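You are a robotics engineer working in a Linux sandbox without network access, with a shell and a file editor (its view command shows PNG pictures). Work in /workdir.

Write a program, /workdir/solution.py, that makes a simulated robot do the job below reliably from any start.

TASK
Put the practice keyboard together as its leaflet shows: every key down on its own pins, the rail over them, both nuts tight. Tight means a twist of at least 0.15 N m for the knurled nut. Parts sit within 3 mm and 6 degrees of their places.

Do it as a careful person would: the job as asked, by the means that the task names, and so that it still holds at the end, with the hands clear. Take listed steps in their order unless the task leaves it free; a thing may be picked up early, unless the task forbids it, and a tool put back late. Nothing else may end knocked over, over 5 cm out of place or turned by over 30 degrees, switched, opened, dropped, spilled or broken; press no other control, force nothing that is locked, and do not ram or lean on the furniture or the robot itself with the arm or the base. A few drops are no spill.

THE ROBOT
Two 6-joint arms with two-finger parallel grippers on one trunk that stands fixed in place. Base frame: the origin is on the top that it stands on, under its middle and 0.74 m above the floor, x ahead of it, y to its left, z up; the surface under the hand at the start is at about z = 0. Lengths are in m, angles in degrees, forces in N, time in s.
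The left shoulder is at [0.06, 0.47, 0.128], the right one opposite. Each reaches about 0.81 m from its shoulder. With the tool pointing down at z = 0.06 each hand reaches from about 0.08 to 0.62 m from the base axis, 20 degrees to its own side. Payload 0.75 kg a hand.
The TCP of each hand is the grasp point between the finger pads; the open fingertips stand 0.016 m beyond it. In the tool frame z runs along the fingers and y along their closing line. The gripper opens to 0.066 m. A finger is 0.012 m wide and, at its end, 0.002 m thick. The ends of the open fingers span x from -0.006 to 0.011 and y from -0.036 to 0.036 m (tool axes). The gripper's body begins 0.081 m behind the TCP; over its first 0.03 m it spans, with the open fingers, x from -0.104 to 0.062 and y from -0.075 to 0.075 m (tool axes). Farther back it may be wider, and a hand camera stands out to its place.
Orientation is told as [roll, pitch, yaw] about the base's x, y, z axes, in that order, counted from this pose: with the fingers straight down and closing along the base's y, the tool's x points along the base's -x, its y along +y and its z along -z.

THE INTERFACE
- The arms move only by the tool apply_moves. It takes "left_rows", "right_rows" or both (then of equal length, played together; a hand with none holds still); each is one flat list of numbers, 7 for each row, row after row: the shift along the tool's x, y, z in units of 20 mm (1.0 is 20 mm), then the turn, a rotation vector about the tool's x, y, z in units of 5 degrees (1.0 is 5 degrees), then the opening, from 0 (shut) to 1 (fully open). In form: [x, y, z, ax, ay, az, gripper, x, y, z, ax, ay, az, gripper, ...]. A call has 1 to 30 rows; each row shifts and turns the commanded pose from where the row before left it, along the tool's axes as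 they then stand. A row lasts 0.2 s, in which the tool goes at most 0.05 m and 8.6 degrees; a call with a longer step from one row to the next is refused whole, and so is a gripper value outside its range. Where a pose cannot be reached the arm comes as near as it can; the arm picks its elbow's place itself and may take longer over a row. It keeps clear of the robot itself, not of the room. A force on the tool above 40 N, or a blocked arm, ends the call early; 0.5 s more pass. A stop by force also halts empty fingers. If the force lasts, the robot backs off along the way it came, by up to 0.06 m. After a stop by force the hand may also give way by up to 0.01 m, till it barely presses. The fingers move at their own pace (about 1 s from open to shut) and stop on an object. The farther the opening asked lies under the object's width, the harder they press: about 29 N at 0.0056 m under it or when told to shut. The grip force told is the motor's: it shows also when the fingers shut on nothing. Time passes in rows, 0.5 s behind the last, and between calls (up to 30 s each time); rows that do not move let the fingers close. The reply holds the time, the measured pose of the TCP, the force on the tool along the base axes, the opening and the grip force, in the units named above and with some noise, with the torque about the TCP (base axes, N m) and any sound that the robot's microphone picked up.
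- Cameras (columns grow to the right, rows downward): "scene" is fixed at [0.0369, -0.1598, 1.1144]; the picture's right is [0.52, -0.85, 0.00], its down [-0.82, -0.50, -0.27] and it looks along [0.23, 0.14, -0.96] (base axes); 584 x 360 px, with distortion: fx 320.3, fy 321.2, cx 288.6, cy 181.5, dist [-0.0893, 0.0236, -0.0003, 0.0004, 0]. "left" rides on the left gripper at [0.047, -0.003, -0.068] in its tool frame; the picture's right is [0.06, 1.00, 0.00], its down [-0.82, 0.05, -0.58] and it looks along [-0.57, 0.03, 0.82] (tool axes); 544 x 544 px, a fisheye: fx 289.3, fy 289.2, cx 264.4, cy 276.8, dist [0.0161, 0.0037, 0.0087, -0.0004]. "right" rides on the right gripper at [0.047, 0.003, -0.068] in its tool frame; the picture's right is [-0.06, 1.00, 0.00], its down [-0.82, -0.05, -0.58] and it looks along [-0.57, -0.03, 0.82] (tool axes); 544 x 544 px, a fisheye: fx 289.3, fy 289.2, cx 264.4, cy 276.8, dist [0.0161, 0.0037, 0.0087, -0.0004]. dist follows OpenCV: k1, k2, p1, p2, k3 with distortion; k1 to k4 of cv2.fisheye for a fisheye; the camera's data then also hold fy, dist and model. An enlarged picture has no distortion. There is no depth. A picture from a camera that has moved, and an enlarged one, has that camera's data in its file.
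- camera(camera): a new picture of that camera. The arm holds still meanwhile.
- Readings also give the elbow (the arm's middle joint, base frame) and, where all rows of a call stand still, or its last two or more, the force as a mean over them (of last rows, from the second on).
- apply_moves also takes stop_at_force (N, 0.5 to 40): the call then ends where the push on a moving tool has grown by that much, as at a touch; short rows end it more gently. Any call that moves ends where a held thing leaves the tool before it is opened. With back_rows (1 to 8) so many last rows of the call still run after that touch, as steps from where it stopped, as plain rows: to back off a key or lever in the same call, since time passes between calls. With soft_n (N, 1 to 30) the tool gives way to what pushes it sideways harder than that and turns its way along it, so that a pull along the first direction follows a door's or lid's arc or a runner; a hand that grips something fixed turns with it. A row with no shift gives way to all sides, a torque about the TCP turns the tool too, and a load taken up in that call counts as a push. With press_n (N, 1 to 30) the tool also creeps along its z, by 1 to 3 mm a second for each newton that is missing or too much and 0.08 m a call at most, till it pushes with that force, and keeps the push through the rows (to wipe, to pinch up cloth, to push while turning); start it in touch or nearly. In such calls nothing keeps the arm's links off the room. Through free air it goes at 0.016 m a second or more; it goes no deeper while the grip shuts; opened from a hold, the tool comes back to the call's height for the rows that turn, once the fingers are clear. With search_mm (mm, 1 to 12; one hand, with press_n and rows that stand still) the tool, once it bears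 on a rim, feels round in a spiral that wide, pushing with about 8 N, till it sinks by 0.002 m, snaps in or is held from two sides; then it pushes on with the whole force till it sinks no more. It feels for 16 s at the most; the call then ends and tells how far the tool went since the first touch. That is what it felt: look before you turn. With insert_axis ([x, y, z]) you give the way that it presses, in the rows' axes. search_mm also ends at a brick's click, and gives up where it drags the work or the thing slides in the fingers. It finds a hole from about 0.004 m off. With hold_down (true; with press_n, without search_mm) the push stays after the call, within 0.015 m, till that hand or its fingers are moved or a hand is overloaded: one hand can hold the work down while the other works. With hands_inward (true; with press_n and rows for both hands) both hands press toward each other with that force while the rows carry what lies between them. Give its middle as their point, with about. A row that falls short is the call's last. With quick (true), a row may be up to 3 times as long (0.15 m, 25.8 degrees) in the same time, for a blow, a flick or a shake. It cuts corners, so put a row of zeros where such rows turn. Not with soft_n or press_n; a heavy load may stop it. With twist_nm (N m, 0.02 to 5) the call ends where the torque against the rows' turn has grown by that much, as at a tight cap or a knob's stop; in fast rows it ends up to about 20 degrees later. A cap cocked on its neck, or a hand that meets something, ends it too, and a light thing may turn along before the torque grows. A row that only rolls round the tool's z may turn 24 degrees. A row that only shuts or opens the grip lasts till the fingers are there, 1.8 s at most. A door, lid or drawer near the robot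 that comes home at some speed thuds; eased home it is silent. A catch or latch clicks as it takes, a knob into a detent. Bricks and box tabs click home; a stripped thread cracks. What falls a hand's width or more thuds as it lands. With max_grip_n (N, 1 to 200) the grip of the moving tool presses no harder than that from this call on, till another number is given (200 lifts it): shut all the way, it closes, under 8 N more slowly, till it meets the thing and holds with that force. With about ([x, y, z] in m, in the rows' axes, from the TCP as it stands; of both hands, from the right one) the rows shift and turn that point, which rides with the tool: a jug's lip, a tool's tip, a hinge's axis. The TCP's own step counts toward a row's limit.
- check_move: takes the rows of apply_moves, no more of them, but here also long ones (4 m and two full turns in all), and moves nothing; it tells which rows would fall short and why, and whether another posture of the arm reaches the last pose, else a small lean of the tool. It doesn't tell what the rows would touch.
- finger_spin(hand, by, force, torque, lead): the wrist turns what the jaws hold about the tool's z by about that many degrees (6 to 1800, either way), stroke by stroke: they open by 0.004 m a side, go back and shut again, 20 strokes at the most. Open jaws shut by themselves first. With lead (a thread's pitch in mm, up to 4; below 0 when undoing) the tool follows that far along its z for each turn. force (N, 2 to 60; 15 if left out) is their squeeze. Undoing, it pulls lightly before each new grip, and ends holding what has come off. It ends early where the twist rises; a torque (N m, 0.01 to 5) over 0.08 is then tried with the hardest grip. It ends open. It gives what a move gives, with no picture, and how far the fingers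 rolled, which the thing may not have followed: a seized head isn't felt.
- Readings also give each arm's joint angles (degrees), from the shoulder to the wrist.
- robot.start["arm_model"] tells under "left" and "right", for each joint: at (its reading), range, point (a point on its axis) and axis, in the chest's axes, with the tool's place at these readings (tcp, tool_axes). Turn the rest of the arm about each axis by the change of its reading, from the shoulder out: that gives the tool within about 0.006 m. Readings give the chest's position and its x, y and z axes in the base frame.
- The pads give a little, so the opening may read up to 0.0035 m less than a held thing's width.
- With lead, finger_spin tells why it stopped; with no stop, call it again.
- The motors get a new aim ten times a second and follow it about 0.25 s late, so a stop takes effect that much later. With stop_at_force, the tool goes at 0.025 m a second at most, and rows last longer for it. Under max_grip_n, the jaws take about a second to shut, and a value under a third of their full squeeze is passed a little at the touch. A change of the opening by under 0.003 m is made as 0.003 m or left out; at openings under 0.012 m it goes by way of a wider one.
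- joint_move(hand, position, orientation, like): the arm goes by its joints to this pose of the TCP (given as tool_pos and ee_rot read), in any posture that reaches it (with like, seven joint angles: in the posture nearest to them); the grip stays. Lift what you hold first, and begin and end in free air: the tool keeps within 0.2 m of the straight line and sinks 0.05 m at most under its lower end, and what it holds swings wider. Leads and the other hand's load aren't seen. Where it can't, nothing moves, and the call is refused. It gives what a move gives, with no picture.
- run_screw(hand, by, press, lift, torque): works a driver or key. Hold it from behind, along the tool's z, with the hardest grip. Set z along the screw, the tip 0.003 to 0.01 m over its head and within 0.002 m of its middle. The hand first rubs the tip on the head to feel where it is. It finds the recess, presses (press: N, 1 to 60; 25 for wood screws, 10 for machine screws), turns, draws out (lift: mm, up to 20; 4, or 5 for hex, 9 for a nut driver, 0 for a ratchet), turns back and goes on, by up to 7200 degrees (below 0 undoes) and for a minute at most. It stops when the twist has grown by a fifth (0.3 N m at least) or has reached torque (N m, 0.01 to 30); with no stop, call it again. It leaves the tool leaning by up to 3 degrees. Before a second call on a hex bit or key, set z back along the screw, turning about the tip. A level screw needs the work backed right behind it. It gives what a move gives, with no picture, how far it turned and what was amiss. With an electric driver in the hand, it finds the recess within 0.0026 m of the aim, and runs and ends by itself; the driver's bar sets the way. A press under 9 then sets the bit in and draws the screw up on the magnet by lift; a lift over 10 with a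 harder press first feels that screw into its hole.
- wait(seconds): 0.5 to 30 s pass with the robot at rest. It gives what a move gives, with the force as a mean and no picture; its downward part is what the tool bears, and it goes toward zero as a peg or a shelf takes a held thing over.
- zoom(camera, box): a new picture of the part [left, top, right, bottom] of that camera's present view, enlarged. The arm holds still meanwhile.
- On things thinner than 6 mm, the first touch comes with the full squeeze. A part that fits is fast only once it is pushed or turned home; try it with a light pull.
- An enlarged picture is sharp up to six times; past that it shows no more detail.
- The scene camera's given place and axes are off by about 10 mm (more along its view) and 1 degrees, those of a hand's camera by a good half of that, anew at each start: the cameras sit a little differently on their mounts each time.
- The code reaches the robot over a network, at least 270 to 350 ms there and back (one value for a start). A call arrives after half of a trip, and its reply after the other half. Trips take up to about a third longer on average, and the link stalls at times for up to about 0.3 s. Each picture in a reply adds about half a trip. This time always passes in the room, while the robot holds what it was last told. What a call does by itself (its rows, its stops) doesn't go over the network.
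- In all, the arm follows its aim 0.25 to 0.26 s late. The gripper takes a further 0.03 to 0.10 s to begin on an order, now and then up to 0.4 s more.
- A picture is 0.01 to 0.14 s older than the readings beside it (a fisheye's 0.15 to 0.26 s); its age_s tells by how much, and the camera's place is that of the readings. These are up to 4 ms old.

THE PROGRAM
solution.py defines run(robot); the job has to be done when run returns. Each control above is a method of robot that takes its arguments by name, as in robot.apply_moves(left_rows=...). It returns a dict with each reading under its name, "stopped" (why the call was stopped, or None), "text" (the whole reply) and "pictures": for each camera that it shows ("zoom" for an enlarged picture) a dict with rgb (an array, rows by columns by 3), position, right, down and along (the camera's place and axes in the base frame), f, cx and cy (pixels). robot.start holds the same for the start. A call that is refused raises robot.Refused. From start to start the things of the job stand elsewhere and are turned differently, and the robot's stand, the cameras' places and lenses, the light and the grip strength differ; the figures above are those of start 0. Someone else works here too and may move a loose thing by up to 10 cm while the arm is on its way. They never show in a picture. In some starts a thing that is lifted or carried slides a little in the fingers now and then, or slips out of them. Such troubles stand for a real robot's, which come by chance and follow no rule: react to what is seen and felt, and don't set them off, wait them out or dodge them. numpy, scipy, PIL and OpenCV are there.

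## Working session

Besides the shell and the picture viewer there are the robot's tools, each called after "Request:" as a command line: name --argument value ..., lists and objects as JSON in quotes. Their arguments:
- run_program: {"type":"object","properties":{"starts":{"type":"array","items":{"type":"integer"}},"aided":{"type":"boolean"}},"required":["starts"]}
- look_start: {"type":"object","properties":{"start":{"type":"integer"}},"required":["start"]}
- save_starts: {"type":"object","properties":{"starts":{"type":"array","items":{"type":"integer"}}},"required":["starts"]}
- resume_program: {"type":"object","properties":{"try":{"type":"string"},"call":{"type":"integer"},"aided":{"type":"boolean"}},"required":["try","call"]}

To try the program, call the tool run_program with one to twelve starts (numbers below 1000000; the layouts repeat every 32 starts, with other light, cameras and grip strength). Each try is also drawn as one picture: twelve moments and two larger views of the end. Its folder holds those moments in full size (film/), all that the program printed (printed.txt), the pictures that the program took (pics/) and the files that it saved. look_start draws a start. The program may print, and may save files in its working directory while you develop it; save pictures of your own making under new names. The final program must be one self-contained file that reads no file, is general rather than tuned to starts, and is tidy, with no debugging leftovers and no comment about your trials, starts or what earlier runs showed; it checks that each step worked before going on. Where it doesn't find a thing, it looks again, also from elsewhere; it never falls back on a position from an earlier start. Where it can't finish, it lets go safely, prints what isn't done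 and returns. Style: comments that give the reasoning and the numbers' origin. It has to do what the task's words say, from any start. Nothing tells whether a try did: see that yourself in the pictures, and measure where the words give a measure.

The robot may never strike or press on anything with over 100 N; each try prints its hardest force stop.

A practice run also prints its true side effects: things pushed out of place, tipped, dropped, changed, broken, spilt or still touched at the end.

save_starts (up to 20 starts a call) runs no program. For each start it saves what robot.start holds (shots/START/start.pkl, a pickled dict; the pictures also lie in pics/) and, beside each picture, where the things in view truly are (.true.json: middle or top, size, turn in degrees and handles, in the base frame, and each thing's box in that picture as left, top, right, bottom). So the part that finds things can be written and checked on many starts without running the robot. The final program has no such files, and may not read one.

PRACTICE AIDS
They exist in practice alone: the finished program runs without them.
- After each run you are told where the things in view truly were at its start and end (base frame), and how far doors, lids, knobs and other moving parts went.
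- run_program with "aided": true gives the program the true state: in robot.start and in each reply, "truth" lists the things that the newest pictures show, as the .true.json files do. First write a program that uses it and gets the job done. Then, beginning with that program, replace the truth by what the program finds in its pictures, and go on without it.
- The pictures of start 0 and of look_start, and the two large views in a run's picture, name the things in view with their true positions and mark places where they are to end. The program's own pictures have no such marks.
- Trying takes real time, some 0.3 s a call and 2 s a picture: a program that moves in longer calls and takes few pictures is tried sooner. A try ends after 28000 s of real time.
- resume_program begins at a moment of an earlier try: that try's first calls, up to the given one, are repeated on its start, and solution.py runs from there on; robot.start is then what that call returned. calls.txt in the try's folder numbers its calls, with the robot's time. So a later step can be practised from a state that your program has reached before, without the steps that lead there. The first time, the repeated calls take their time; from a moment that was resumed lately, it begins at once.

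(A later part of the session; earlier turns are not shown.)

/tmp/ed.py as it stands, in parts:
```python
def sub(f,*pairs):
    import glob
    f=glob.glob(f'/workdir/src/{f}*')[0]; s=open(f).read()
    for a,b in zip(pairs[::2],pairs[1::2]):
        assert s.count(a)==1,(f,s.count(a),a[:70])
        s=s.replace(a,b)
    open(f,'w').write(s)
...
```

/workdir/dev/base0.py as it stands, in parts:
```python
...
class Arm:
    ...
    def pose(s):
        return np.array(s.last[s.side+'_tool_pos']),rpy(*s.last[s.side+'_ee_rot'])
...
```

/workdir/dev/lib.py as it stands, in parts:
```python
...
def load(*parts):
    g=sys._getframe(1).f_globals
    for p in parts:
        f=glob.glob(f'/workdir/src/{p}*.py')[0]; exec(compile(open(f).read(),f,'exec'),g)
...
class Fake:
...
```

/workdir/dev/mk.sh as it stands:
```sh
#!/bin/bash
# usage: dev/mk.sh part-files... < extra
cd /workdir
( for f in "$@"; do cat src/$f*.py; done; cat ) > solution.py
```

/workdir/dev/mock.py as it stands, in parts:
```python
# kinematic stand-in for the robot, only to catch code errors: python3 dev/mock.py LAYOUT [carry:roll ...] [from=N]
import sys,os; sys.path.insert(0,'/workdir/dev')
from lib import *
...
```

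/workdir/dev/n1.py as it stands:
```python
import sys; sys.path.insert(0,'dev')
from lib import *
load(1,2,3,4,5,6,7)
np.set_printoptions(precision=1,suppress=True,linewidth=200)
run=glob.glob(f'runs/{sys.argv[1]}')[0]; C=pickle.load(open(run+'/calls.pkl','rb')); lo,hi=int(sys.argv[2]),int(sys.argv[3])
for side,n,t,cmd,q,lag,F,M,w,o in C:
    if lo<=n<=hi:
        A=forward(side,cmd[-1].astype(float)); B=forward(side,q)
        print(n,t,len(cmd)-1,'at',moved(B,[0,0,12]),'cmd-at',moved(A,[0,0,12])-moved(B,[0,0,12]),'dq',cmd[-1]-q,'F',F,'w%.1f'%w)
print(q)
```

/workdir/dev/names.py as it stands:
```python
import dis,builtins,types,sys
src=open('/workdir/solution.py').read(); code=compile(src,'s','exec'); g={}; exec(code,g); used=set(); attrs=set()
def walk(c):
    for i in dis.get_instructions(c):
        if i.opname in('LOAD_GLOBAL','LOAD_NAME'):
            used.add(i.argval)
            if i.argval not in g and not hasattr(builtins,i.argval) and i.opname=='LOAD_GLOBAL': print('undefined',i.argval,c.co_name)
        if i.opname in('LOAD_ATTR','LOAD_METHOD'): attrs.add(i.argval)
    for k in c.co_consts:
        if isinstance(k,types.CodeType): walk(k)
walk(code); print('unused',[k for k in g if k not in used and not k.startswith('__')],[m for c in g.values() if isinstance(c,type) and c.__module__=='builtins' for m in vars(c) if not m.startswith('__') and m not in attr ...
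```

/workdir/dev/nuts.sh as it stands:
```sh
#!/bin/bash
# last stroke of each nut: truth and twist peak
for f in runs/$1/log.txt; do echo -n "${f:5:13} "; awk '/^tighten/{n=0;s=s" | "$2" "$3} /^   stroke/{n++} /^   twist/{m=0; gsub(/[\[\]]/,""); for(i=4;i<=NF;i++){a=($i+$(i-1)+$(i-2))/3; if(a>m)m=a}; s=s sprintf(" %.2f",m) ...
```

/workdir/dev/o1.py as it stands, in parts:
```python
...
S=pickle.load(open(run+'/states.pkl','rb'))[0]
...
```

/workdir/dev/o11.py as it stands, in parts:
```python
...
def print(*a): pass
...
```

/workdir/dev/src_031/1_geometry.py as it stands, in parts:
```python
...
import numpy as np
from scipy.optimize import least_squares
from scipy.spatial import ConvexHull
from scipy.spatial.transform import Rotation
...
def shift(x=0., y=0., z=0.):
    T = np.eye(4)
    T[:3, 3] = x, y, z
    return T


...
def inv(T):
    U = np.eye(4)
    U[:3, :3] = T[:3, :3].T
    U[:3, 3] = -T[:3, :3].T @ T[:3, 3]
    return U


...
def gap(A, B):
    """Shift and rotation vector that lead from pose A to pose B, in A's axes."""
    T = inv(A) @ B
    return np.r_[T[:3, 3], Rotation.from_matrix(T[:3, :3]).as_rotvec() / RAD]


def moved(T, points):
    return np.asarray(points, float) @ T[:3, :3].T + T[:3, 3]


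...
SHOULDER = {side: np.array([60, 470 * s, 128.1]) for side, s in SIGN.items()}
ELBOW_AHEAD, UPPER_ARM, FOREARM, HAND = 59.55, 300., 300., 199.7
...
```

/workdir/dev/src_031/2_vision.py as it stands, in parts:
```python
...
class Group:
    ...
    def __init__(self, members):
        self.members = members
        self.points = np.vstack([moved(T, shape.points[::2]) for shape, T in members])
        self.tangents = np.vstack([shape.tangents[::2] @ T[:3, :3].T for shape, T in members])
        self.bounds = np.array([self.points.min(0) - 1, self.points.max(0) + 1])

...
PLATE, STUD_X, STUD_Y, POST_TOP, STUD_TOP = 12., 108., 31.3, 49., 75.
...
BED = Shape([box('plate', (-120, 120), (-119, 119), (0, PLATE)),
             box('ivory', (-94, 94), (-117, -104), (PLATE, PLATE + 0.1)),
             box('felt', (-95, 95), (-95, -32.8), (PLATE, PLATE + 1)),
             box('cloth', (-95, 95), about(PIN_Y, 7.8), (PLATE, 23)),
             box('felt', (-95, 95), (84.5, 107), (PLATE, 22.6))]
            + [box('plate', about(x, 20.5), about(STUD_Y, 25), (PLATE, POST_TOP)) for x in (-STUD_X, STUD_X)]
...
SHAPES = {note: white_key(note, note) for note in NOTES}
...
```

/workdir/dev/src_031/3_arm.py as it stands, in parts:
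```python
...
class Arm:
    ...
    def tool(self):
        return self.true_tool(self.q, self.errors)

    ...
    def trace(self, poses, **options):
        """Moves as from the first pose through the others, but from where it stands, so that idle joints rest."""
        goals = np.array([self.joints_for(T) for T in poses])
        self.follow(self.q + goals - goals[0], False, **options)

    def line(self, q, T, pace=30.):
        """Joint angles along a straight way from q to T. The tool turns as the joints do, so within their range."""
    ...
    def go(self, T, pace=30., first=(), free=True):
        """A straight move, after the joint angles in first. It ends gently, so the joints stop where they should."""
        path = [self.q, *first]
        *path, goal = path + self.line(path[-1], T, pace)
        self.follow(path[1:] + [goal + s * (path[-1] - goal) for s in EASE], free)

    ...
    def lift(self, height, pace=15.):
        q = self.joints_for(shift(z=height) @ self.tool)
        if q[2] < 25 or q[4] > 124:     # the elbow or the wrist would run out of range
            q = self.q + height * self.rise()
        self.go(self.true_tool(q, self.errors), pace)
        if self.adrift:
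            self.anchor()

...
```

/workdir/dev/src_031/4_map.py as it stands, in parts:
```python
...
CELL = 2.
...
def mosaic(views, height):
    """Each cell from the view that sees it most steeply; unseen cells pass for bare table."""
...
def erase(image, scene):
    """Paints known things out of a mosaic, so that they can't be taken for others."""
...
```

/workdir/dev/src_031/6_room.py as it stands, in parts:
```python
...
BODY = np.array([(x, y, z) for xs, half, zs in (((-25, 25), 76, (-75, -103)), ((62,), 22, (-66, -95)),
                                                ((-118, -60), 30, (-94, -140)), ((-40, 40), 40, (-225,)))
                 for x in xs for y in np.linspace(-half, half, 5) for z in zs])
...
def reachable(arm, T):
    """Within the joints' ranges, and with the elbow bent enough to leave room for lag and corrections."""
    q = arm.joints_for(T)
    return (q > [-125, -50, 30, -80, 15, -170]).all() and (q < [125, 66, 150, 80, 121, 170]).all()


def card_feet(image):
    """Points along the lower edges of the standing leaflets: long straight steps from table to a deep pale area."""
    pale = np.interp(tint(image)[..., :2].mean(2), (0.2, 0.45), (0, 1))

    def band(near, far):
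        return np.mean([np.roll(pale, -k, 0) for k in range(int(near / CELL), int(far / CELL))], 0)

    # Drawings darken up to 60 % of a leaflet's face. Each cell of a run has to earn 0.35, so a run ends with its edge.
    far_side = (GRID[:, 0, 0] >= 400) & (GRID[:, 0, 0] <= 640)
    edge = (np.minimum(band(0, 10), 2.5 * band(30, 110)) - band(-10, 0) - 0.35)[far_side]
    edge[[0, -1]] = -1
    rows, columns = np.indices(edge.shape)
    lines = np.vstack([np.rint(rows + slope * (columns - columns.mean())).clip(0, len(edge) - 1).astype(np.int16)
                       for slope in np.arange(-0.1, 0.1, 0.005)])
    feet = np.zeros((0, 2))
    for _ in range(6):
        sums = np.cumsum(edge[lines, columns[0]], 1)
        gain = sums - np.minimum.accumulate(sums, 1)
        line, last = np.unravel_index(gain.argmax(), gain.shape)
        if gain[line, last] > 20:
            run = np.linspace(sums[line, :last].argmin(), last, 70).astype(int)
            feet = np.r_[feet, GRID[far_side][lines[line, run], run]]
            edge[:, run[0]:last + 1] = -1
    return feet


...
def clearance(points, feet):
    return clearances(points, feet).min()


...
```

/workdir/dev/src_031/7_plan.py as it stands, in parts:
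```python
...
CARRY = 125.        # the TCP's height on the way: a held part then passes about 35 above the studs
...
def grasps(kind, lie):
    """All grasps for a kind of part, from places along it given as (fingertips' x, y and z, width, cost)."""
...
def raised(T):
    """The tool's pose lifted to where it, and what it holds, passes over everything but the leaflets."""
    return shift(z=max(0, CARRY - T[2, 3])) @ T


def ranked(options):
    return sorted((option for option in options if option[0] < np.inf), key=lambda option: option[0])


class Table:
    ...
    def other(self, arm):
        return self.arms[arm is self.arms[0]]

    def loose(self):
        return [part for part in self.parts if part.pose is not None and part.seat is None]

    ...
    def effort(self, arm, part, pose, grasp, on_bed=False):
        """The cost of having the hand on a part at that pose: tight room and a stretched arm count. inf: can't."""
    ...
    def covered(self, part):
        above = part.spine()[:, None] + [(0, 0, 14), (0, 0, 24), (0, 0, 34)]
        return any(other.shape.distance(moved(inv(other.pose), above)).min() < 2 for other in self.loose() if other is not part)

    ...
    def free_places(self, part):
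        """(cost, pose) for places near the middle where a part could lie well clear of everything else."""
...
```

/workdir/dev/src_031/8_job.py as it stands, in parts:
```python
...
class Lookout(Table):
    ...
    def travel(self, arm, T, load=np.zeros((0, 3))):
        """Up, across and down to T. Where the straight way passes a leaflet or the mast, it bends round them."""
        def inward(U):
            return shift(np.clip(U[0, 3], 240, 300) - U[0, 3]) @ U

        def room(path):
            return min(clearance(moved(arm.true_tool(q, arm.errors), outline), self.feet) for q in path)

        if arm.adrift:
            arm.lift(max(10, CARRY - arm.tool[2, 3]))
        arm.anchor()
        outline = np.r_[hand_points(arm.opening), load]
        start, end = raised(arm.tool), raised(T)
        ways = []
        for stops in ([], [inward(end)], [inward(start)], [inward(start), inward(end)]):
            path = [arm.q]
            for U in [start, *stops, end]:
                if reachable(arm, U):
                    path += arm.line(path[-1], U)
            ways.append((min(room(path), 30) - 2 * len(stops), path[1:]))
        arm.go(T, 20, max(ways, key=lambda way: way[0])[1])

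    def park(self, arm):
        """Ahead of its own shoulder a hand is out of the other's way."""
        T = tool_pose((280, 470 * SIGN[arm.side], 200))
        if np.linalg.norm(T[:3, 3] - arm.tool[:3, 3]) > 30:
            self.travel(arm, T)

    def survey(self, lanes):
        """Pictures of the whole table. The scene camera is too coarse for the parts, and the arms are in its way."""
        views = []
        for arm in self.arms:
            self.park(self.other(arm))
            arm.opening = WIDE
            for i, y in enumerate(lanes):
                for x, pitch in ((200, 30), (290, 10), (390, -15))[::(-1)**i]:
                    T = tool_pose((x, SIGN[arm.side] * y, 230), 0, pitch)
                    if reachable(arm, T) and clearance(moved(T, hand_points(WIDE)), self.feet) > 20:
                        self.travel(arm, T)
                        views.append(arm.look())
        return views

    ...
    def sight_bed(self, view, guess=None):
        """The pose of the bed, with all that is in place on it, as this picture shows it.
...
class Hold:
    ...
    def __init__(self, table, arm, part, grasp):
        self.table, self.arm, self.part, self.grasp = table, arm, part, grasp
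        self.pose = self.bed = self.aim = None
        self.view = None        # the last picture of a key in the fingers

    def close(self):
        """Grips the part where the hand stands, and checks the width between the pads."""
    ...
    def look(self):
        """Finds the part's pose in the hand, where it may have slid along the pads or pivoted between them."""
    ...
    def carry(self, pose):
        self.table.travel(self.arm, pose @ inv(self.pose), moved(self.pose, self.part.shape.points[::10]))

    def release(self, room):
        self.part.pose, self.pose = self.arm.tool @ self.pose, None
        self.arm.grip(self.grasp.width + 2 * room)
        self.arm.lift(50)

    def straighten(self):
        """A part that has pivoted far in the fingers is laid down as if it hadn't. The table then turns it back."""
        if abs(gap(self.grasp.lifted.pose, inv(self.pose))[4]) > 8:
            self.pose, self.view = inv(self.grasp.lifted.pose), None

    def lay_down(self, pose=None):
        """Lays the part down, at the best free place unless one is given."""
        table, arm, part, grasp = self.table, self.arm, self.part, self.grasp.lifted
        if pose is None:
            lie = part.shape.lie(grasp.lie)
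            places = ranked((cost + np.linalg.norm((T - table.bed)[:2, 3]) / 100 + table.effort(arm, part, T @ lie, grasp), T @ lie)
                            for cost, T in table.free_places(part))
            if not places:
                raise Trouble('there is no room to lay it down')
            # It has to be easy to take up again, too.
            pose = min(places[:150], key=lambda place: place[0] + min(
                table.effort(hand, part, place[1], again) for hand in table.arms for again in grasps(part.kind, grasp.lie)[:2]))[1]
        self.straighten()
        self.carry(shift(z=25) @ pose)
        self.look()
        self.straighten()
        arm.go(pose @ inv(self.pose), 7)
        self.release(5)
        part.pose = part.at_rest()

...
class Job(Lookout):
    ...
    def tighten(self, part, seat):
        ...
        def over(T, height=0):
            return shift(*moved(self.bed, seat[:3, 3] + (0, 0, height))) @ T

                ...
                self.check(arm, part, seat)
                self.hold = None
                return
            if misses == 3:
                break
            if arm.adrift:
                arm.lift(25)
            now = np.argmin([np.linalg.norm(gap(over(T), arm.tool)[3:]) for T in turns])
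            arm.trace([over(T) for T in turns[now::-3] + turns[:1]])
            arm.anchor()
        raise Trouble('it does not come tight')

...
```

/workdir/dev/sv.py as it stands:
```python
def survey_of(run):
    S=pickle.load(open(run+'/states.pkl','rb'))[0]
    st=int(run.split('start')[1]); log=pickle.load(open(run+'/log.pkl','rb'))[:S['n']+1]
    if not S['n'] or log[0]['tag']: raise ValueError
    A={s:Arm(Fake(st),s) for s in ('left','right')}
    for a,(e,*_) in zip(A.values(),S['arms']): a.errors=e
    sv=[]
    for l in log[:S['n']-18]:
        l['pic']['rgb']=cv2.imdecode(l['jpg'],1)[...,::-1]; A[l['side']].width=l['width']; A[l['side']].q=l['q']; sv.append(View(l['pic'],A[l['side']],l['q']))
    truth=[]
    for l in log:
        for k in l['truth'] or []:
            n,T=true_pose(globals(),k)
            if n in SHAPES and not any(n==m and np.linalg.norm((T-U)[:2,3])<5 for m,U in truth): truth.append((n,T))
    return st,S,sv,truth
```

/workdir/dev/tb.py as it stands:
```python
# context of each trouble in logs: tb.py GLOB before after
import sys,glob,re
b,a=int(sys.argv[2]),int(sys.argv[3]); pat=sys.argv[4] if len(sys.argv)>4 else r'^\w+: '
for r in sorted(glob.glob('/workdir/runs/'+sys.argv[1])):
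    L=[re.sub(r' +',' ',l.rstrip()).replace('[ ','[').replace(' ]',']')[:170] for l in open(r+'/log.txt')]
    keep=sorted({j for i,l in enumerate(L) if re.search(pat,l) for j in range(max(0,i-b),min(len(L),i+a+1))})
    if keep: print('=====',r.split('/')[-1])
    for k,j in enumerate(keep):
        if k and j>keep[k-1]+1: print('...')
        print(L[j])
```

```bash
cd /workdir; cat dev/o1.py | cut -c1-250; python3 dev/o1.py runs/031_start251 >/dev/null 2>&1; cat > dev/p3.py <<'EOF'
import sys; sys.path.insert(0,'dev')
from lib import *
load(1,2,3,4,5,6,7,8)
run='runs/031_start251'; S=pickle.load(open(run+'/states.pkl','rb'))[13]
job=Job(Fake(251)); job.bed,job.feet=S['bed'],S['feet']
for p,(k,T,s) in zip(job.parts,S['parts']): p.pose,p.seat=T,s
for a,(e,*_) in zip(job.arms,S['arms']): a.errors=e
print(job.feet[::35],job.feet[69::70]); rail=job.parts[13]; print(rail.pose[:3,3],job.covered(rail),[p.pose[:2,3] for p in job.loose()])
for g in grasps('rail',0):
  if abs(g.pose[2,1])<0.01 and g.opening==36:
    T=rail.pose@g.pose; a=job.arms[0]; P=moved(T,g.outline)
    if reachable(a,T) and clearance(P,job.feet)>-5: print(g.y,round(g.lean),T[:3,2],reachable(a,raised(T)),'%.0f'%np.linalg.norm(moved(raised(T),[0,0,-HAND])-SHOULDER['left']),'%.0f'%clearance(P,job.feet),'%.0f'%P[:len(BODY),2].min())
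EOF
python3 dev/p3.py | head -60; python3 dev/n1.py 031_start236 178 178 | cut -c1-200
```

```text
import sys; sys.path.insert(0,'dev')
from lib import *
load(1,2,3,4,5,6,7,8)
run=sys.argv[1]
A,V=views(globals(),run)
S=pickle.load(open(run+'/states.pkl','rb'))[0]
n=S['n']; print(n)
sv=[v for v in V[:n-18]]
im=mosaic(sv,14)
tile([im[::-1,::-1]*np.array(COLOUR['table'])],1,scale=1.8)
[[ 520. -434.]
 [ 512.  190.]] [[502. 798.]]
[521.3  184.26   0.  ] False [array([252.04, 158.75]), array([521.3 , 184.26]), array([ 472.73, -248.98]), array([ 579.45, -494.81])]
0 0 [-0.  0. -1.] True 577 1 85
0 10 [-0.04  0.17 -0.98] False 602 0 73
0 10 [ 0.04 -0.17 -0.98] True 551 0 89
0 0 [ 0. -0. -1.] True 577 0 85
0 10 [ 0.04 -0.17 -0.98] True 551 0 73
0 10 [-0.04  0.17 -0.98] False 602 0 89
-30 0 [-0.  0. -1.] False 598 0 85
30 0 [-0.  0. -1.] True 557 0 85
0 20 [ 0.08 -0.33 -0.94] True 526 0 67
-30 10 [ 0.04 -0.17 -0.98] True 571 0 89
30 10 [-0.04  0.17 -0.98] True 581 0 73
30 10 [ 0.04 -0.17 -0.98] True 533 0 89
-30 0 [ 0. -0. -1.] False 598 0 85
30 0 [ 0. -0. -1.] True 557 0 85
0 20 [ 0.08 -0.33 -0.94] True 526 0 60
-30 10 [ 0.04 -0.17 -0.98] True 571 0 73
30 10 [ 0.04 -0.17 -0.98] True 533 0 73
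30 10 [-0.04  0.17 -0.98] True 581 0 89
-60 0 [-0.  0. -1.] False 619 0 85
60 0 [-0.  0. -1.] True 538 1 85
-30 20 [ 0.08 -0.33 -0.94] True 544 0 67
30 20 [-0.08  0.33 -0.94] False 604 0 60
30 20 [ 0.08 -0.33 -0.94] True 508 0 67
-60 10 [ 0.04 -0.17 -0.98] True 592 0 89
60 10 [-0.04  0.17 -0.98] True 561 0 73
60 10 [ 0.04 -0.17 -0.98] True 515 1 89
-60 0 [ 0. -0. -1.] False 619 0 85
60 0 [ 0. -0. -1.] True 538 0 85
-30 20 [ 0.08 -0.33 -0.94] True 544 0 60
30 20 [ 0.08 -0.33 -0.94] True 508 2 60
30 20 [-0.08  0.33 -0.94] False 604 0 67
-60 10 [ 0.04 -0.17 -0.98] True 592 0 73
60 10 [ 0.04 -0.17 -0.98] True 515 0 73
60 10 [-0.04  0.17 -0.98] True 561 0 89
0 30 [ 0.12 -0.48 -0.87] True 501 0 41
90 0 [-0.  0. -1.] True 520 0 85
-60 20 [ 0.08 -0.33 -0.94] True 564 0 67
60 20 [-0.08  0.33 -0.94] True 583 0 60
60 20 [ 0.08 -0.33 -0.94] True 492 0 67
-90 10 [ 0.04 -0.17 -0.98] False 613 0 89
90 10 [-0.04  0.17 -0.98] True 542 0 73
90 10 [ 0.04 -0.17 -0.98] True 498 1 89
0 30 [ 0.12 -0.48 -0.87] True 501 0 45
90 0 [ 0. -0. -1.] True 520 0 85
-60 20 [ 0.08 -0.33 -0.94] True 564 0 60
60 20 [ 0.08 -0.33 -0.94] True 492 0 60
60 20 [-0.08  0.33 -0.94] True 583 0 67
-90 10 [ 0.04 -0.17 -0.98] False 613 0 73
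90 10 [ 0.04 -0.17 -0.98] True 498 0 73
90 10 [-0.04  0.17 -0.98] True 542 0 89
-30 30 [ 0.12 -0.48 -0.87] True 518 0 41
30 30 [ 0.12 -0.48 -0.87] True 484 1 41
-90 20 [ 0.08 -0.33 -0.94] True 584 0 67
90 20 [-0.08  0.33 -0.94] True 562 0 60
90 20 [ 0.08 -0.33 -0.94] True 477 0 67
-30 30 [ 0.12 -0.48 -0.87] True 518 0 45
30 30 [ 0.12 -0.48 -0.87] True 484 0 45
178 1514.0 6 at [339.9  -8.1  72. ] cmd-at [-1.2 -2.   3.2] dq [-0.1 -0.3 -0.1 -0.3 -0.1  0.1] F [0.2, -0.9, 2.4] w47.4
178 1516.1 6 at [337.7  -9.4  71. ] cmd-at [ 0.9 -0.4  3.7] dq [ 0.  -0.4  0.   0.1 -0.1 -0.1] F [1.2, -1.2, 3.0] w47.4
178 1518.1 6 at [338.9  -8.8  71.6] cmd-at [-0.5 -0.8  3. ] dq [ 0.  -0.8  0.9 -0.3 -0.8 -0.1] F [1.2, -2.8, 2.3] w47.4
178 1519.8 1 at [338.6  -8.1  67.8] cmd-at [-0.3 -1.6  6.8] dq [-0.1 -0.8  0.2 -0.1 -0.3 -0. ] F [0.9, -2.9, 5.1] w22.4
178 1530.7 46 at [338.5  -8.1  66.9] cmd-at [-0.1 -1.5  7.7] dq [-0.  -0.6 -0.3 -0.1  0.2  0.3] F [3.9, -6.7, 5.1] w22.1
178 1532.5 1 at [338.5  -8.2  67. ] cmd-at [-0.1 -1.4  7.6] dq [-0.  -0.6 -0.3 -0.1  0.1  0.3] F [-1.1, 2.1, -0.3] w47.4
178 1536.8 17 at [306.9 -27.1  63.9] cmd-at [31.4 17.4 10.7] dq [ 3.3 -1.1 -0.1  1.2  0.5 -1.8] F [-1.0, -12.1, 0.6] w46.7
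178 1537.8 1 at [306.9 -27.1  63.9] cmd-at [ 0. -0.  0.] dq [ 0. -0. -0. -0. -0.  0.] F [-3.7, -6.8, -0.9] w46.7
178 1539.0 1 at [306.  -27.6  64. ] cmd-at [ 1.   0.5 -0.1] dq [ 0.1  0.  -0.1 -0.1  0.1  0.4] F [-5.7, -5.3, -1.1] w53.8
178 1541.3 7 at [338.9  -8.9 117.5] cmd-at [-31.  -20.2   3.4] dq [-3.3  0.2 -1.1 -1.4  0.   1.7] F [-3.2, 5.5, -2.9] w54.7
178 1542.4 1 at [338.9  -8.9 117.7] cmd-at [-0.   0.  -0.2] dq [-0.  -0.   0.1 -0.  -0.  -0. ] F [-2.6, 4.5, -2.2] w54.7
178 1544.0 1 at [339.1  -9.2 117.7] cmd-at [-0.2  0.3 -0.2] dq [-0.  -0.   0.1  0.   0.  -0. ] F [-0.9, 1.6, -0.3] w62.7
178 1545.7 4 at [340.  -11.6 143. ] cmd-at [-0.   0.8 -5.9] dq [ 0.  -0.6  2.2  0.  -1.4 -0.1] F [-6.5, 12.2, -3.5] w62.7
178 1556.7 36 at [278.5 473.8 190.3] cmd-at [-1.8  0.1  3.1] dq [ 0.1 -0.6 -0.1 -0.1  0.4  0.1] F [4.5, -0.7, 1.4] w62.7
178 1567.0 20 at [330.7 -29.1 163.7] cmd-at [-0.   3.3  8.1] dq [ 0.2 -0.1 -1.3 -0.   0.5  0.2] F [-4.9, -7.1, -3.4] w65.9
[  1.1 -26.8 120.7  -1.9  84.7   1.4]
```

View /workdir/pics/m.png

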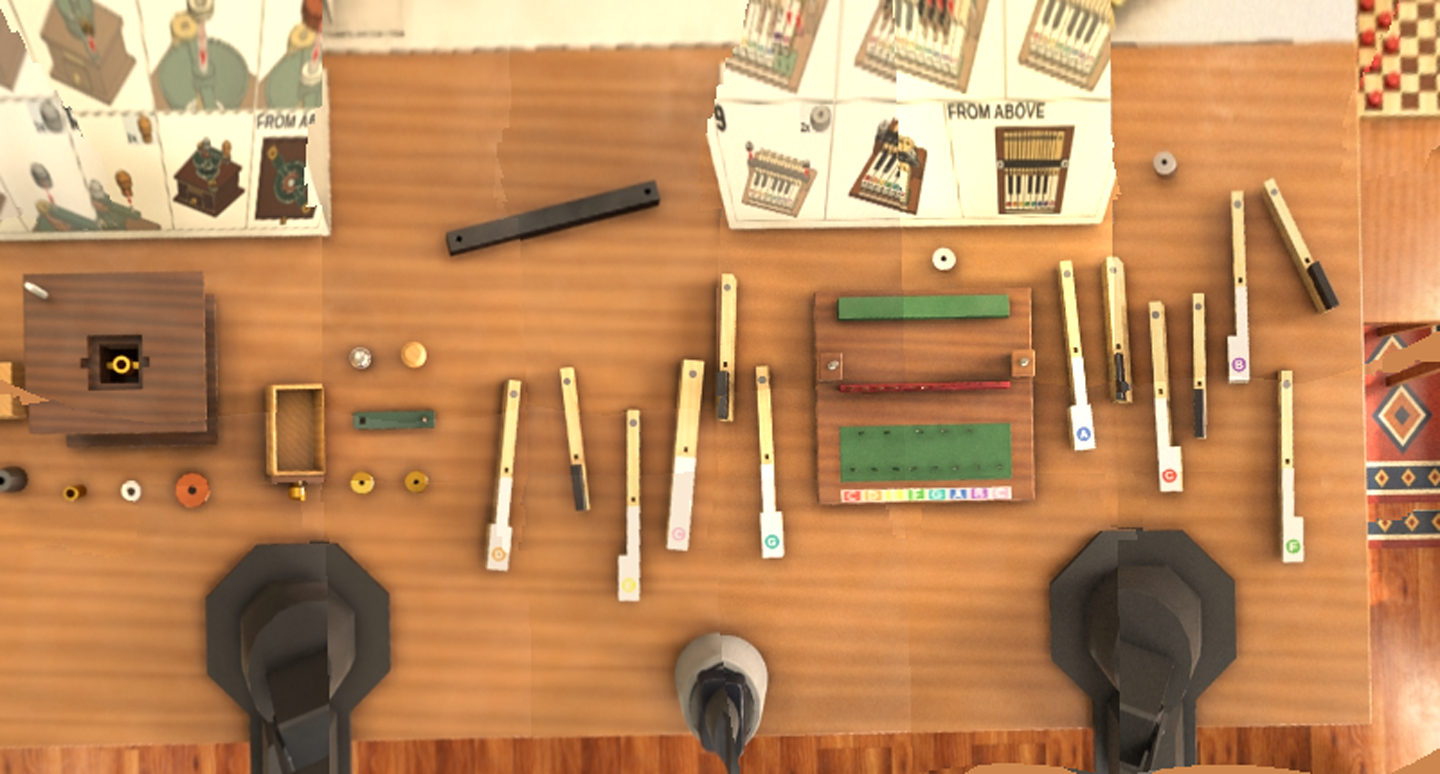

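```bash
cd /workdir; python3 dev/tb.py '031_start211' 9 3 'turned too far' | cut -c1-200; python3 dev/tb.py '031_start250' 6 8 'did not get' | cut -c1-200; python3 dev/tb.py '031_*' 2 5 'not where it was' | grep -v anchor| cut -c1-160; bash dev/nuts.sh '031_*' | cut -c1-200; grep -c RETRY runs/031_*/log.txt; grep -c PROD runs/031_*/log.txt
```

```text
===== 031_start211
 anchor right [-0.21 -0.46 -0.4 0.2 -0.24 -0.22]
 sight 36 1.00 [-0.23 0.14 0.49 0.19 0. -0.13] 0.98
 sight 37 1.00 [0.06 0.1 -0.08 0.13 0. -0.12] 0.70
 down 0.9 0.4 1.2
 width 12.3 13
 held 38 0.74 3 [0.01 3.65 5.73 15.9 0.02 -0.34]
 track [-1. -0.] [0.97 0.78] [0.99 -0.11]
 held 39 unmoved
 bed 39 ['0.85'] [0.19 0.09 0.49 0.02 -0.13 -0.05]
red: it has turned too far in the fingers
 held 40 0.90 3 [-0.41 1.98 5.62 15.39 -0.04 0.22]
 anchor right [0.07 0.28 -0.65 -0. 0.37 0.06]
 bed 43 ['0.51'] [-0.48 0.33 0.54 0.17 -0.08 0.29]
===== 031_start250
 bed 88 ['0.63'] [-0.07 -0.05 0.1 -0.05 0.26 -0.06]
 SEATED 88 0.96 [-0.12 -0.19 -0.63 -0.01 0. 0.02] ([0.316, -0.138, 0.033], 0, -93.0)
pink right -18/90/-10/0 goal t 710.7
 sight 89 1.00 [0.64 -1.01 -0.59 0.02 0.01 0.02] 0.70
 sight 90 0.99 [-0.14 -0.25 0.09 -0.05 0.02 0.06] 0.70
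 down -1.4 1.1 -5.9
pink: the hand did not get to it
 anchor right [-0.03 0.59 -1.35 0.08 0.77 -0.13]
 anchor left [0.32 -0.4 -0.3 0.08 0.11 0.21]
 review pink 0.75 [-0.44 0.91 1.97 -0.13 -0.07 -0.07]
 review sharp 0.58 [-0.5 -0.3 0.71 -0.83 -0.34 0.06]
pink right -18/90/-10/0 goal t 735.7
 anchor right [-0.14 0.2 -0.49 0.1 0.19 0.06]
 sight 94 1.00 [0.67 -0.64 -2.13 0.22 0.04 0.02] 0.70
 sight 95 1.00 [-0.17 -0.06 0.78 -0.01 0.01 0.05] 0.70
===== 031_start193
 sight 36 0.99 [-0.45 0.1 -0.3 0. -0.21 0.01] 0.97
 sight 37 0.00 [-0.01 -0.48 0.32 -0. 0.22 0.42] -0.60
red: it is not where it was
 review blue 0.77 [0.09 -0.95 -0.28 -0.38 0.27 -0.04]
 review purple 0.76 [-1.32 -0.06 -1.04 -0.7 -0.02 -0.09]
 review sharp 0.59 [1.03 -1.1 0.33 -0.91 0.12 0.16]
 found red [295.14 -343.01 -0.21] -89 0 tilt 1 err 10
red right -18/90/10/0 goal t 330.3
===== 031_start211
 sight 73 1.00 [-0.03 0.49 1.05 0.26 0. -0.01] 0.95
 sight 74 0.00 [2.14 -0.35 -1.02 -0.26 0.01 0.16] 0.70
green: it is not where it was
 review purple 0.55 [0.33 0.42 2.11 0.1 1.16 0.21]
 review sharp 0.65 [0.87 -0.74 2.35 -0.73 -0.32 0.01]
 review sharp 0.61 [1.01 -1.13 2.55 -0.6 0.42 0.38]
 found green [248.8 -563.5 1.44] -86 0 tilt 6 err 4
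===== 031_start226
 sight 36 1.00 [0.01 -0.4 -0.16 -0.05 -0. 0.02] 0.97
 sight 37 0.00 [-3.19 -0. 0.14 0.05 -0.01 0.21] 0.70
red: it is not where it was
 review blue 0.66 [-0.97 -0.3 0.14 -0.32 0.22 0.07]
 review purple 0.73 [0.2 0.65 -1.83 -0.13 -0.16 0.14]
 review sharp 0.62 [-0.6 -0.66 0.48 -0.51 -0.77 -0.11]
 review sharp 0.66 [0.02 0.35 -0.8 -0.16 -1.79 0.25]
 found red [377.38 -492.89 -0.29] -87 0 tilt 3 err 4
===== 031_start246
 sight 77 1.00 [-0.02 0.04 0.37 -0.02 0. -0.03] 0.97
 sight 78 0.01 [-2.51 0.01 -0.36 0.02 -0.01 0.] 0.70
blue: it is not where it was
 bed 81 ['0.56'] [0.61 -0.36 0.87 -0.17 -0.18 0.14]
 review sharp 0.71 [0.35 -0.87 1.61 -0.13 -0.63 0.25]
 review sharp 0.55 [-0.13 -1.35 2.53 -0.34 -0.49 0.16]
 found blue [234.78 -239.3 0.94] -91 0 tilt 0 err 3
blue right -18/90/0/0 goal t 636.8
===== 031_start250
 sight 101 0.93 [-0.26 0.51 -0.9 -0.03 -0.07 -0.05]
 sight 102 0.58 [0.19 0.57 -0.28 -0.01 0.04 0.34]
sharp: it is not where it was
 review sharp 0.66 [-0.29 -0.49 -0.51 -0.47 -0.33 -0.37]
 review nut 0.95 [0.48 -0.53 -1.72 0.22 0.01 0.]
 slot [0.37 0.57]
 slot [0.38 0.46]
 slot [0.38 0.47]
===== 031_start255
 sight 89 1.00 [0.32 0.08 0.56 -0.02 0. -0.11] 0.70
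 sight 90 0.00 [0.86 0. -0.55 0.02 0. 0.09] 0.70
pink: it is not where it was
 review sharp 0.63 [1.85 0.45 0.66 -0.38 -1.26 0.26]
 found pink [282.64 392.61 0.38] 91 0 tilt 0 err 1
pink left -18/90/0/0 (array([196.73, 50.91]), -84) t 767.7
 sight 94 1.00 [-0.24 -0.19 0.02 0.14 -0. 0.01] 0.92
 sight 95 1.00 [0.26 0.06 0.04 0.05 0.01 0.01] 0.70
031_start193/  | right 46 0.31 0.36 n8 [0.351, -0.04, 0.068], | left 35 0.32 0.34 n11 [0.351, -0.04, 0.068],
031_start200/  | left 46 0.31 0.34 n8 [0.488, -0.363, 0.007], | right 46 0.33 0.34 n8 [0.335, -0.138, 0.068],
031_start211/  | left 46 0.27 0.24 0.28 n9 [0.257, -0.012, 0.068], | right 46 0.30 0.32 n8 [0.257, -0.013, 0.068],
031_start221/ 
031_start226/  | right 45 0.31 0.31 n8 [0.344, -0.095, 0.068], | right 46 0.35 0.36 n8 [0.349, -0.312, 0.068],
031_start236/  | left 46 | left 46 0.32 0.32 n5 [0.339, -0.007, 0.068], | right 46 0.31 0.30 n8 [0.339, -0.007, 0.068],
031_start246/  | left 46 0.38 0.33 n8 [0.347, 0.045, 0.068], | right 46 0.37 0.37 n8 [0.347, 0.045, 0.068],
031_start248/  | right 46 0.34 0.31 n8 [0.56, -0.489, 0.007], | right 45 0.35 0.34 n8 [0.362, -0.326, 0.068],
031_start249/  | left 46 0.33 0.31 n8 [0.302, 0.085, 0.068], | right 46 0.32 0.33 n8 [0.339, -0.128, 0.068],
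031_start250/  | left 46 0.32 0.32 n8 [0.352, 0.028, 0.068], | right 45 0.31 0.24 n8 [0.353, 0.025, 0.068],
031_start251/ 
031_start255/  | left 46 0.32 0.23 n8 [0.263, 0.001, 0.068], | right 46 0.32 0.31 n8 [0.263, 0.001, 0.068],
runs/031_start193/log.txt:0
runs/031_start200/log.txt:0
runs/031_start211/log.txt:0
runs/031_start221/log.txt:2
runs/031_start226/log.txt:0
runs/031_start236/log.txt:0
runs/031_start246/log.txt:1
runs/031_start248/log.txt:0
runs/031_start249/log.txt:1
runs/031_start250/log.txt:0
runs/031_start251/log.txt:0
runs/031_start255/log.txt:0
runs/031_start193/log.txt:0
runs/031_start200/log.txt:0
runs/031_start211/log.txt:0
runs/031_start221/log.txt:0
runs/031_start226/log.txt:0
runs/031_start236/log.txt:0
runs/031_start246/log.txt:0
runs/031_start248/log.txt:0
runs/031_start249/log.txt:0
runs/031_start250/log.txt:0
runs/031_start251/log.txt:0
runs/031_start255/log.txt:0
```

```bash
cd /workdir; cat > /tmp/e2.py <<'EOF'
import sys; sys.path.insert(0,'/workdir/dev')
from ed import *
sub(1,'from scipy.optimize import least_squares\n','from scipy.ndimage import minimum_filter1d\nfrom scipy.optimize import least_squares\n')
sub(2,'shape.points[::2]) for','shape.points) for','shape.tangents[::2] @','shape.tangents @')
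sub(6,'''    feet = np.zeros((0, 2))
    for _ in range(6):
        sums = np.cumsum(edge[lines, columns[0]], 1)
        gain = sums - np.minimum.accumulate(sums, 1)
''','''    # A leaflet is 420 mm wide. Longer runs would bridge the gap between two that stand in line.
    feet, longest = np.zeros((0, 2)), int(450 / CELL)
    for _ in range(6):
        sums = np.cumsum(edge[lines, columns[0]], 1)
        gain = sums - minimum_filter1d(sums, longest, mode='nearest', origin=(longest - 1) // 2)
''',
'''            run = np.linspace(sums[line, :last].argmin(), last, 70).astype(int)
''','''            first = max(0, last - longest)
            run = np.linspace(first + sums[line, first:last].argmin(), last, 70).astype(int)
''')
sub(8,'''        def room(path):
''','''        def high(U):
            """A load that droops needs more height to clear the studs."""
            V = shift(z=max(0, STUD_TOP + 20 - moved(raised(U), load)[:, 2].min(initial=np.inf))) @ raised(U)
            return V if reachable(arm, V) else raised(U)

        def room(path):
''',
'start, end = raised(arm.tool), raised(T)','start, end = high(arm.tool), high(T)',
'''        self.view = None        # the last picture of a key in the fingers
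''','''        self.view = None        # the last picture of a key in the fingers
        self.tried = []         # places where it was to be laid down
''',
'''            places = ranked((cost + np.linalg.norm((T - table.bed)[:2, 3]) / 100 + table.effort(arm, part, T @ lie, grasp), T @ lie)
                            for cost, T in table.free_places(part))
''','''            places = ranked((cost + np.linalg.norm((T - table.bed)[:2, 3]) / 100 + table.effort(arm, part, T @ lie, grasp), T @ lie)
                            for cost, T in table.free_places(part)
                            if all(np.linalg.norm(T[:2, 3] - place) > 100 for place in self.tried))
''',
'''        self.straighten()
        self.carry(shift(z=25) @ pose)
        self.look()
        self.straighten()
''','''        self.tried.append(pose[:2, 3])
        self.carry(shift(z=25) @ pose @ inv(self.straightened()) @ self.pose)
        self.look()
        self.pose = self.straightened()
''',
'''    def straighten(self):
''','''    def straightened(self):
''',
'''        if abs(gap(self.grasp.lifted.pose, inv(self.pose))[4]) > 8:
            self.pose, self.view = inv(self.grasp.lifted.pose), None
''','''        planned = self.grasp.lifted.pose
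        return inv(planned) if abs(gap(planned, inv(self.pose))[4]) > 8 else self.pose
''',
'''        arm.go(pose @ inv(self.pose), 7)
        self.release(5)
''','''        arm.go(pose @ inv(self.pose), 7)
        self.release(5)
''',
'''            self.park(self.other(arm))
            self.hold.lay_down()
''','''            self.park(self.other(arm))
            arm.lift(max(10, CARRY - arm.tool[2, 3]))
            view = self.hold.look()
            if np.linalg.norm((arm.tool - self.bed)[:2, 3]) < 180:
                with suppress(Trouble):     # what went wrong may have shifted the bed
                    self.sight_bed(view)
            self.hold.lay_down()
''',
'''            arm.trace([over(T) for T in turns[now::-3] + turns[:1]])
''','''            # The hand sinks a little as it turns back, so it does that higher up, clear of the rail.
            arm.trace([over(turns[now])] + [over(T, 7) for T in turns[now::-3] + turns[:1]])
''')
EOF
python3 /tmp/e2.py; sed -n '/def lay_down/,/def hand_over/p' src/8_job.py
cat > dev/p4.py <<'EOF'
import sys; sys.path.insert(0,'dev')
from lib import *
import builtins
load(1,2,3,4,5,6,7,8)
exec(open('dev/sv.py').read())
for run in sys.argv[1:]:
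    try: st,S,sv,truth=survey_of(run)
    except Exception as e: continue
    im=mosaic(sv,0); erase(im,[(BED,S['bed'])]+[(SHAPES[k],T) for k,T,_ in S['parts'] if T is not None])
    f=card_feet(im); g=S['feet']; s=lambda f:' '.join('%d,%d..%d,%d'%(*a,*b) for a,b in zip(f[::70],f[69::70]))
    print(run[5:],st%32,s(f),'' if s(f)==s(g) else '  WAS '+s(g),flush=True)
EOF
(OMP_NUM_THREADS=1 python3 dev/p4.py runs/029* runs/028* > /tmp/a.out &) ; OMP_NUM_THREADS=1 python3 dev/p4.py runs/031* runs/030*; cat /tmp/a.out
```

```text
    def lay_down(self, pose=None):
        """Lays the part down, at the best free place unless one is given."""
        table, arm, part, grasp = self.table, self.arm, self.part, self.grasp.lifted
        if pose is None:
            lie = part.shape.lie(grasp.lie)
            places = ranked((cost + np.linalg.norm((T - table.bed)[:2, 3]) / 100 + table.effort(arm, part, T @ lie, grasp), T @ lie)
                            for cost, T in table.free_places(part)
                            if all(np.linalg.norm(T[:2, 3] - place) > 100 for place in self.tried))
            if not places:
                raise Trouble('there is no room to lay it down')
            # It has to be easy to take up again, too.
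            pose = min(places[:150], key=lambda place: place[0] + min(
                table.effort(hand, part, place[1], again) for hand in table.arms for again in grasps(part.kind, grasp.lie)[:2]))[1]
        self.tried.append(pose[:2, 3])
        self.carry(shift(z=25) @ pose @ inv(self.straightened()) @ self.pose)
        self.look()
        self.pose = self.straightened()
        arm.go(pose @ inv(self.pose), 7)
        self.release(5)
        part.pose = part.at_rest()

    def hand_over(self, pose, second):
031_start193 1 522,-212..514,216 502,636..500,798 
031_start200 8 502,-222..490,202 520,632..518,798 
031_start211 19 462,-338..462,78 474,522..474,798   WAS 462,-338..462,80 474,522..474,798
031_start221 29 526,-240..518,182 514,632..512,798   WAS 526,-240..518,182 514,632..514,798
031_start226 2 462,-452..480,-26 518,426..518,798 
031_start236 12 514,-336..514,82 520,524..520,798 
031_start246 22 500,-290..504,132 516,578..514,798 
031_start248 24 510,-426..512,-4 524,430..518,798 
031_start249 25 462,-222..474,200 524,630..522,798 
031_start250 26 486,-258..492,164 510,580..510,798   WAS 486,-258..492,164 510,582..510,798
031_start251 27 520,-434..514,-6 508,436..500,798   WAS 520,-434..502,798
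031_start255 31 508,-352..518,66 514,528..514,798 
030_start192 0 514,-244..500,178 504,636..502,798 
030_start193 1 522,-210..514,216 502,638..502,798 
030_start195 3 504,-244..474,178 512,630..512,798 
030_start196 4 512,-236..512,188 512,628..510,798 
030_start200 8 502,-222..490,200 520,630..520,798 
030_start201 9 518,-114..512,308 510,636..508,798 
030_start204 12 514,-338..512,82 518,524..518,798 
030_start206 14 516,-236..514,186 516,630..516,798 
030_start211 19 462,-338..462,78 474,522..474,798 
030_start212 20 518,-238..514,188 512,630..512,774 
030_start213 21 512,-262..516,160 506,580..504,798 
030_start221 29 530,-240..520,184 514,632..512,798 
029_start166 6 508,-342..516,78 522,522..524,798 
029_start167 7 516,-334..522,86 516,528..518,798 
029_start170 10 502,-200..518,222 510,630..510,798 
029_start171 11 514,-432..512,-8 508,432..506,798   WAS 514,-432..508,798
029_start173 13 516,-226..520,198 508,630..508,798 
029_start175 15 468,-394..494,26 514,430..514,798 
029_start176 16 524,-442..524,-18 510,428..510,798   WAS 524,-442..524,-16 510,428..510,798
029_start177 17 520,-196..512,226 516,632..516,784   WAS 520,-196..512,226 516,632..516,798
029_start183 23 514,-340..518,80 524,522..524,798 
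029_start188 28 522,-240..504,180 506,634..504,776 
029_start189 29 524,-240..516,182 514,630..514,798 
029_start190 30 506,-414..482,8 516,434..514,798 
028_start130 2 464,-452..482,-28 516,428..516,798 
028_start133 5 468,-282..466,138 464,582..460,798 
028_start146 18 518,-336..516,86 512,532..514,798 
```

```bash
cd /workdir; cat dev/x2.py | dev/mk.sh 1 2 3 4 5 6 7 8; python3 dev/names.py; (OMP_NUM_THREADS=1 timeout 560 python3 dev/mock.py 27 from=12 2:90 > /tmp/mock27.out 2>&1 &) ; OMP_NUM_THREADS=1 timeout 560 python3 dev/mock.py 8 from=12; sleep 45; cat /tmp/mock27.out; cp -r src dev/src_032
```

```text
unused [] []
The keyboard is together and both nuts are tight. @ 50
cpu 86
t 591.899999999995
```

```bash
sleep 60; cat /tmp/mock27.out; tail -30 /tmp/mock27/log.txt | cut -c1-160; pgrep -fa mock.py
```

```text
  bed 43 ['0.91'] [ 0.    0.03 -0.04  0.    0.03  0.01]
   grip 23.5 [ 0.14  0.3  -0.  ] 
   stroke 400.2 q6 159 None [0, 0, 0] [ 0.26 -0.21  7.  ]  0
  bed 44 ['0.91'] [ 0.    0.01 -0.04  0.01  0.03  0.  ]
   grip 23.5 [ 0.14  0.3  -0.  ] 
   stroke 421.0 q6 159 None [0, 0, 0] [ 0.26 -0.21  7.  ]  0
  bed 45 ['0.91'] [-0.    0.   -0.03  0.01  0.02 -0.  ]
   grip 23.5 [ 0.14  0.3  -0.  ] 
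   stroke 441.8 q6 159 None [0, 0, 0] [ 0.25 -0.21  7.  ]  0
  bed 46 ['0.91'] [-0.01 -0.   -0.03  0.01  0.02 -0.  ]
   grip 23.5 [ 0.14  0.3  -0.  ] 
   stroke 462.6 q6 159 None [0, 0, 0] [ 0.25 -0.21  7.  ]  0
  bed 47 ['0.91'] [ 0.01  0.   -0.03  0.01  0.02  0.  ]
   grip 23.5 [ 0.13  0.3  -0.  ] 
    TEXT  [  0.   0.  -0.  -0.   0. -42.]
   stroke 482.2 q6 117 twist [0, 0, 0.33] [ 0.25 -0.21  7.  ]  0
  bed 48 ['0.92'] [-0.   -0.01 -0.03 -0.    0.03  0.  ]
   grip 23.5 [ 0.14  0.31 -0.  ] 
   twist [0.   0.   0.33 0.33 0.33]
   stroke 498.9 q6 -150 None [0, 0, 0.33] [ 0.26 -0.22  7.  ]  1
  bed 49 ['0.92'] [ 0.03 -0.02 -0.04 -0.    0.   -0.  ]
   grip 23.5 [ 0.13  0.29 -0.  ] 
   twist [0.   0.   0.33 0.33 0.33]
   stroke 509.0 q6 -150 None [0, 0, 0.33] [ 0.25 -0.21  7.  ]  2
  bed 50 ['0.90'] [ 0.    0.01 -0.06 -0.    0.01  0.  ]
  SEATED 50 0.94 [ 1.16  0.76  5.05 -0.24 -0.24 -0.  ] 
nut: no hand gets to it
nut: it is not to be found
nut: it is not to be found
nut: it is not to be found
9216 timeout 560 python3 dev/mock.py 27 from=12 2:90
```

```bash
kill 9216; cd /workdir
```

```text
(no output)
```

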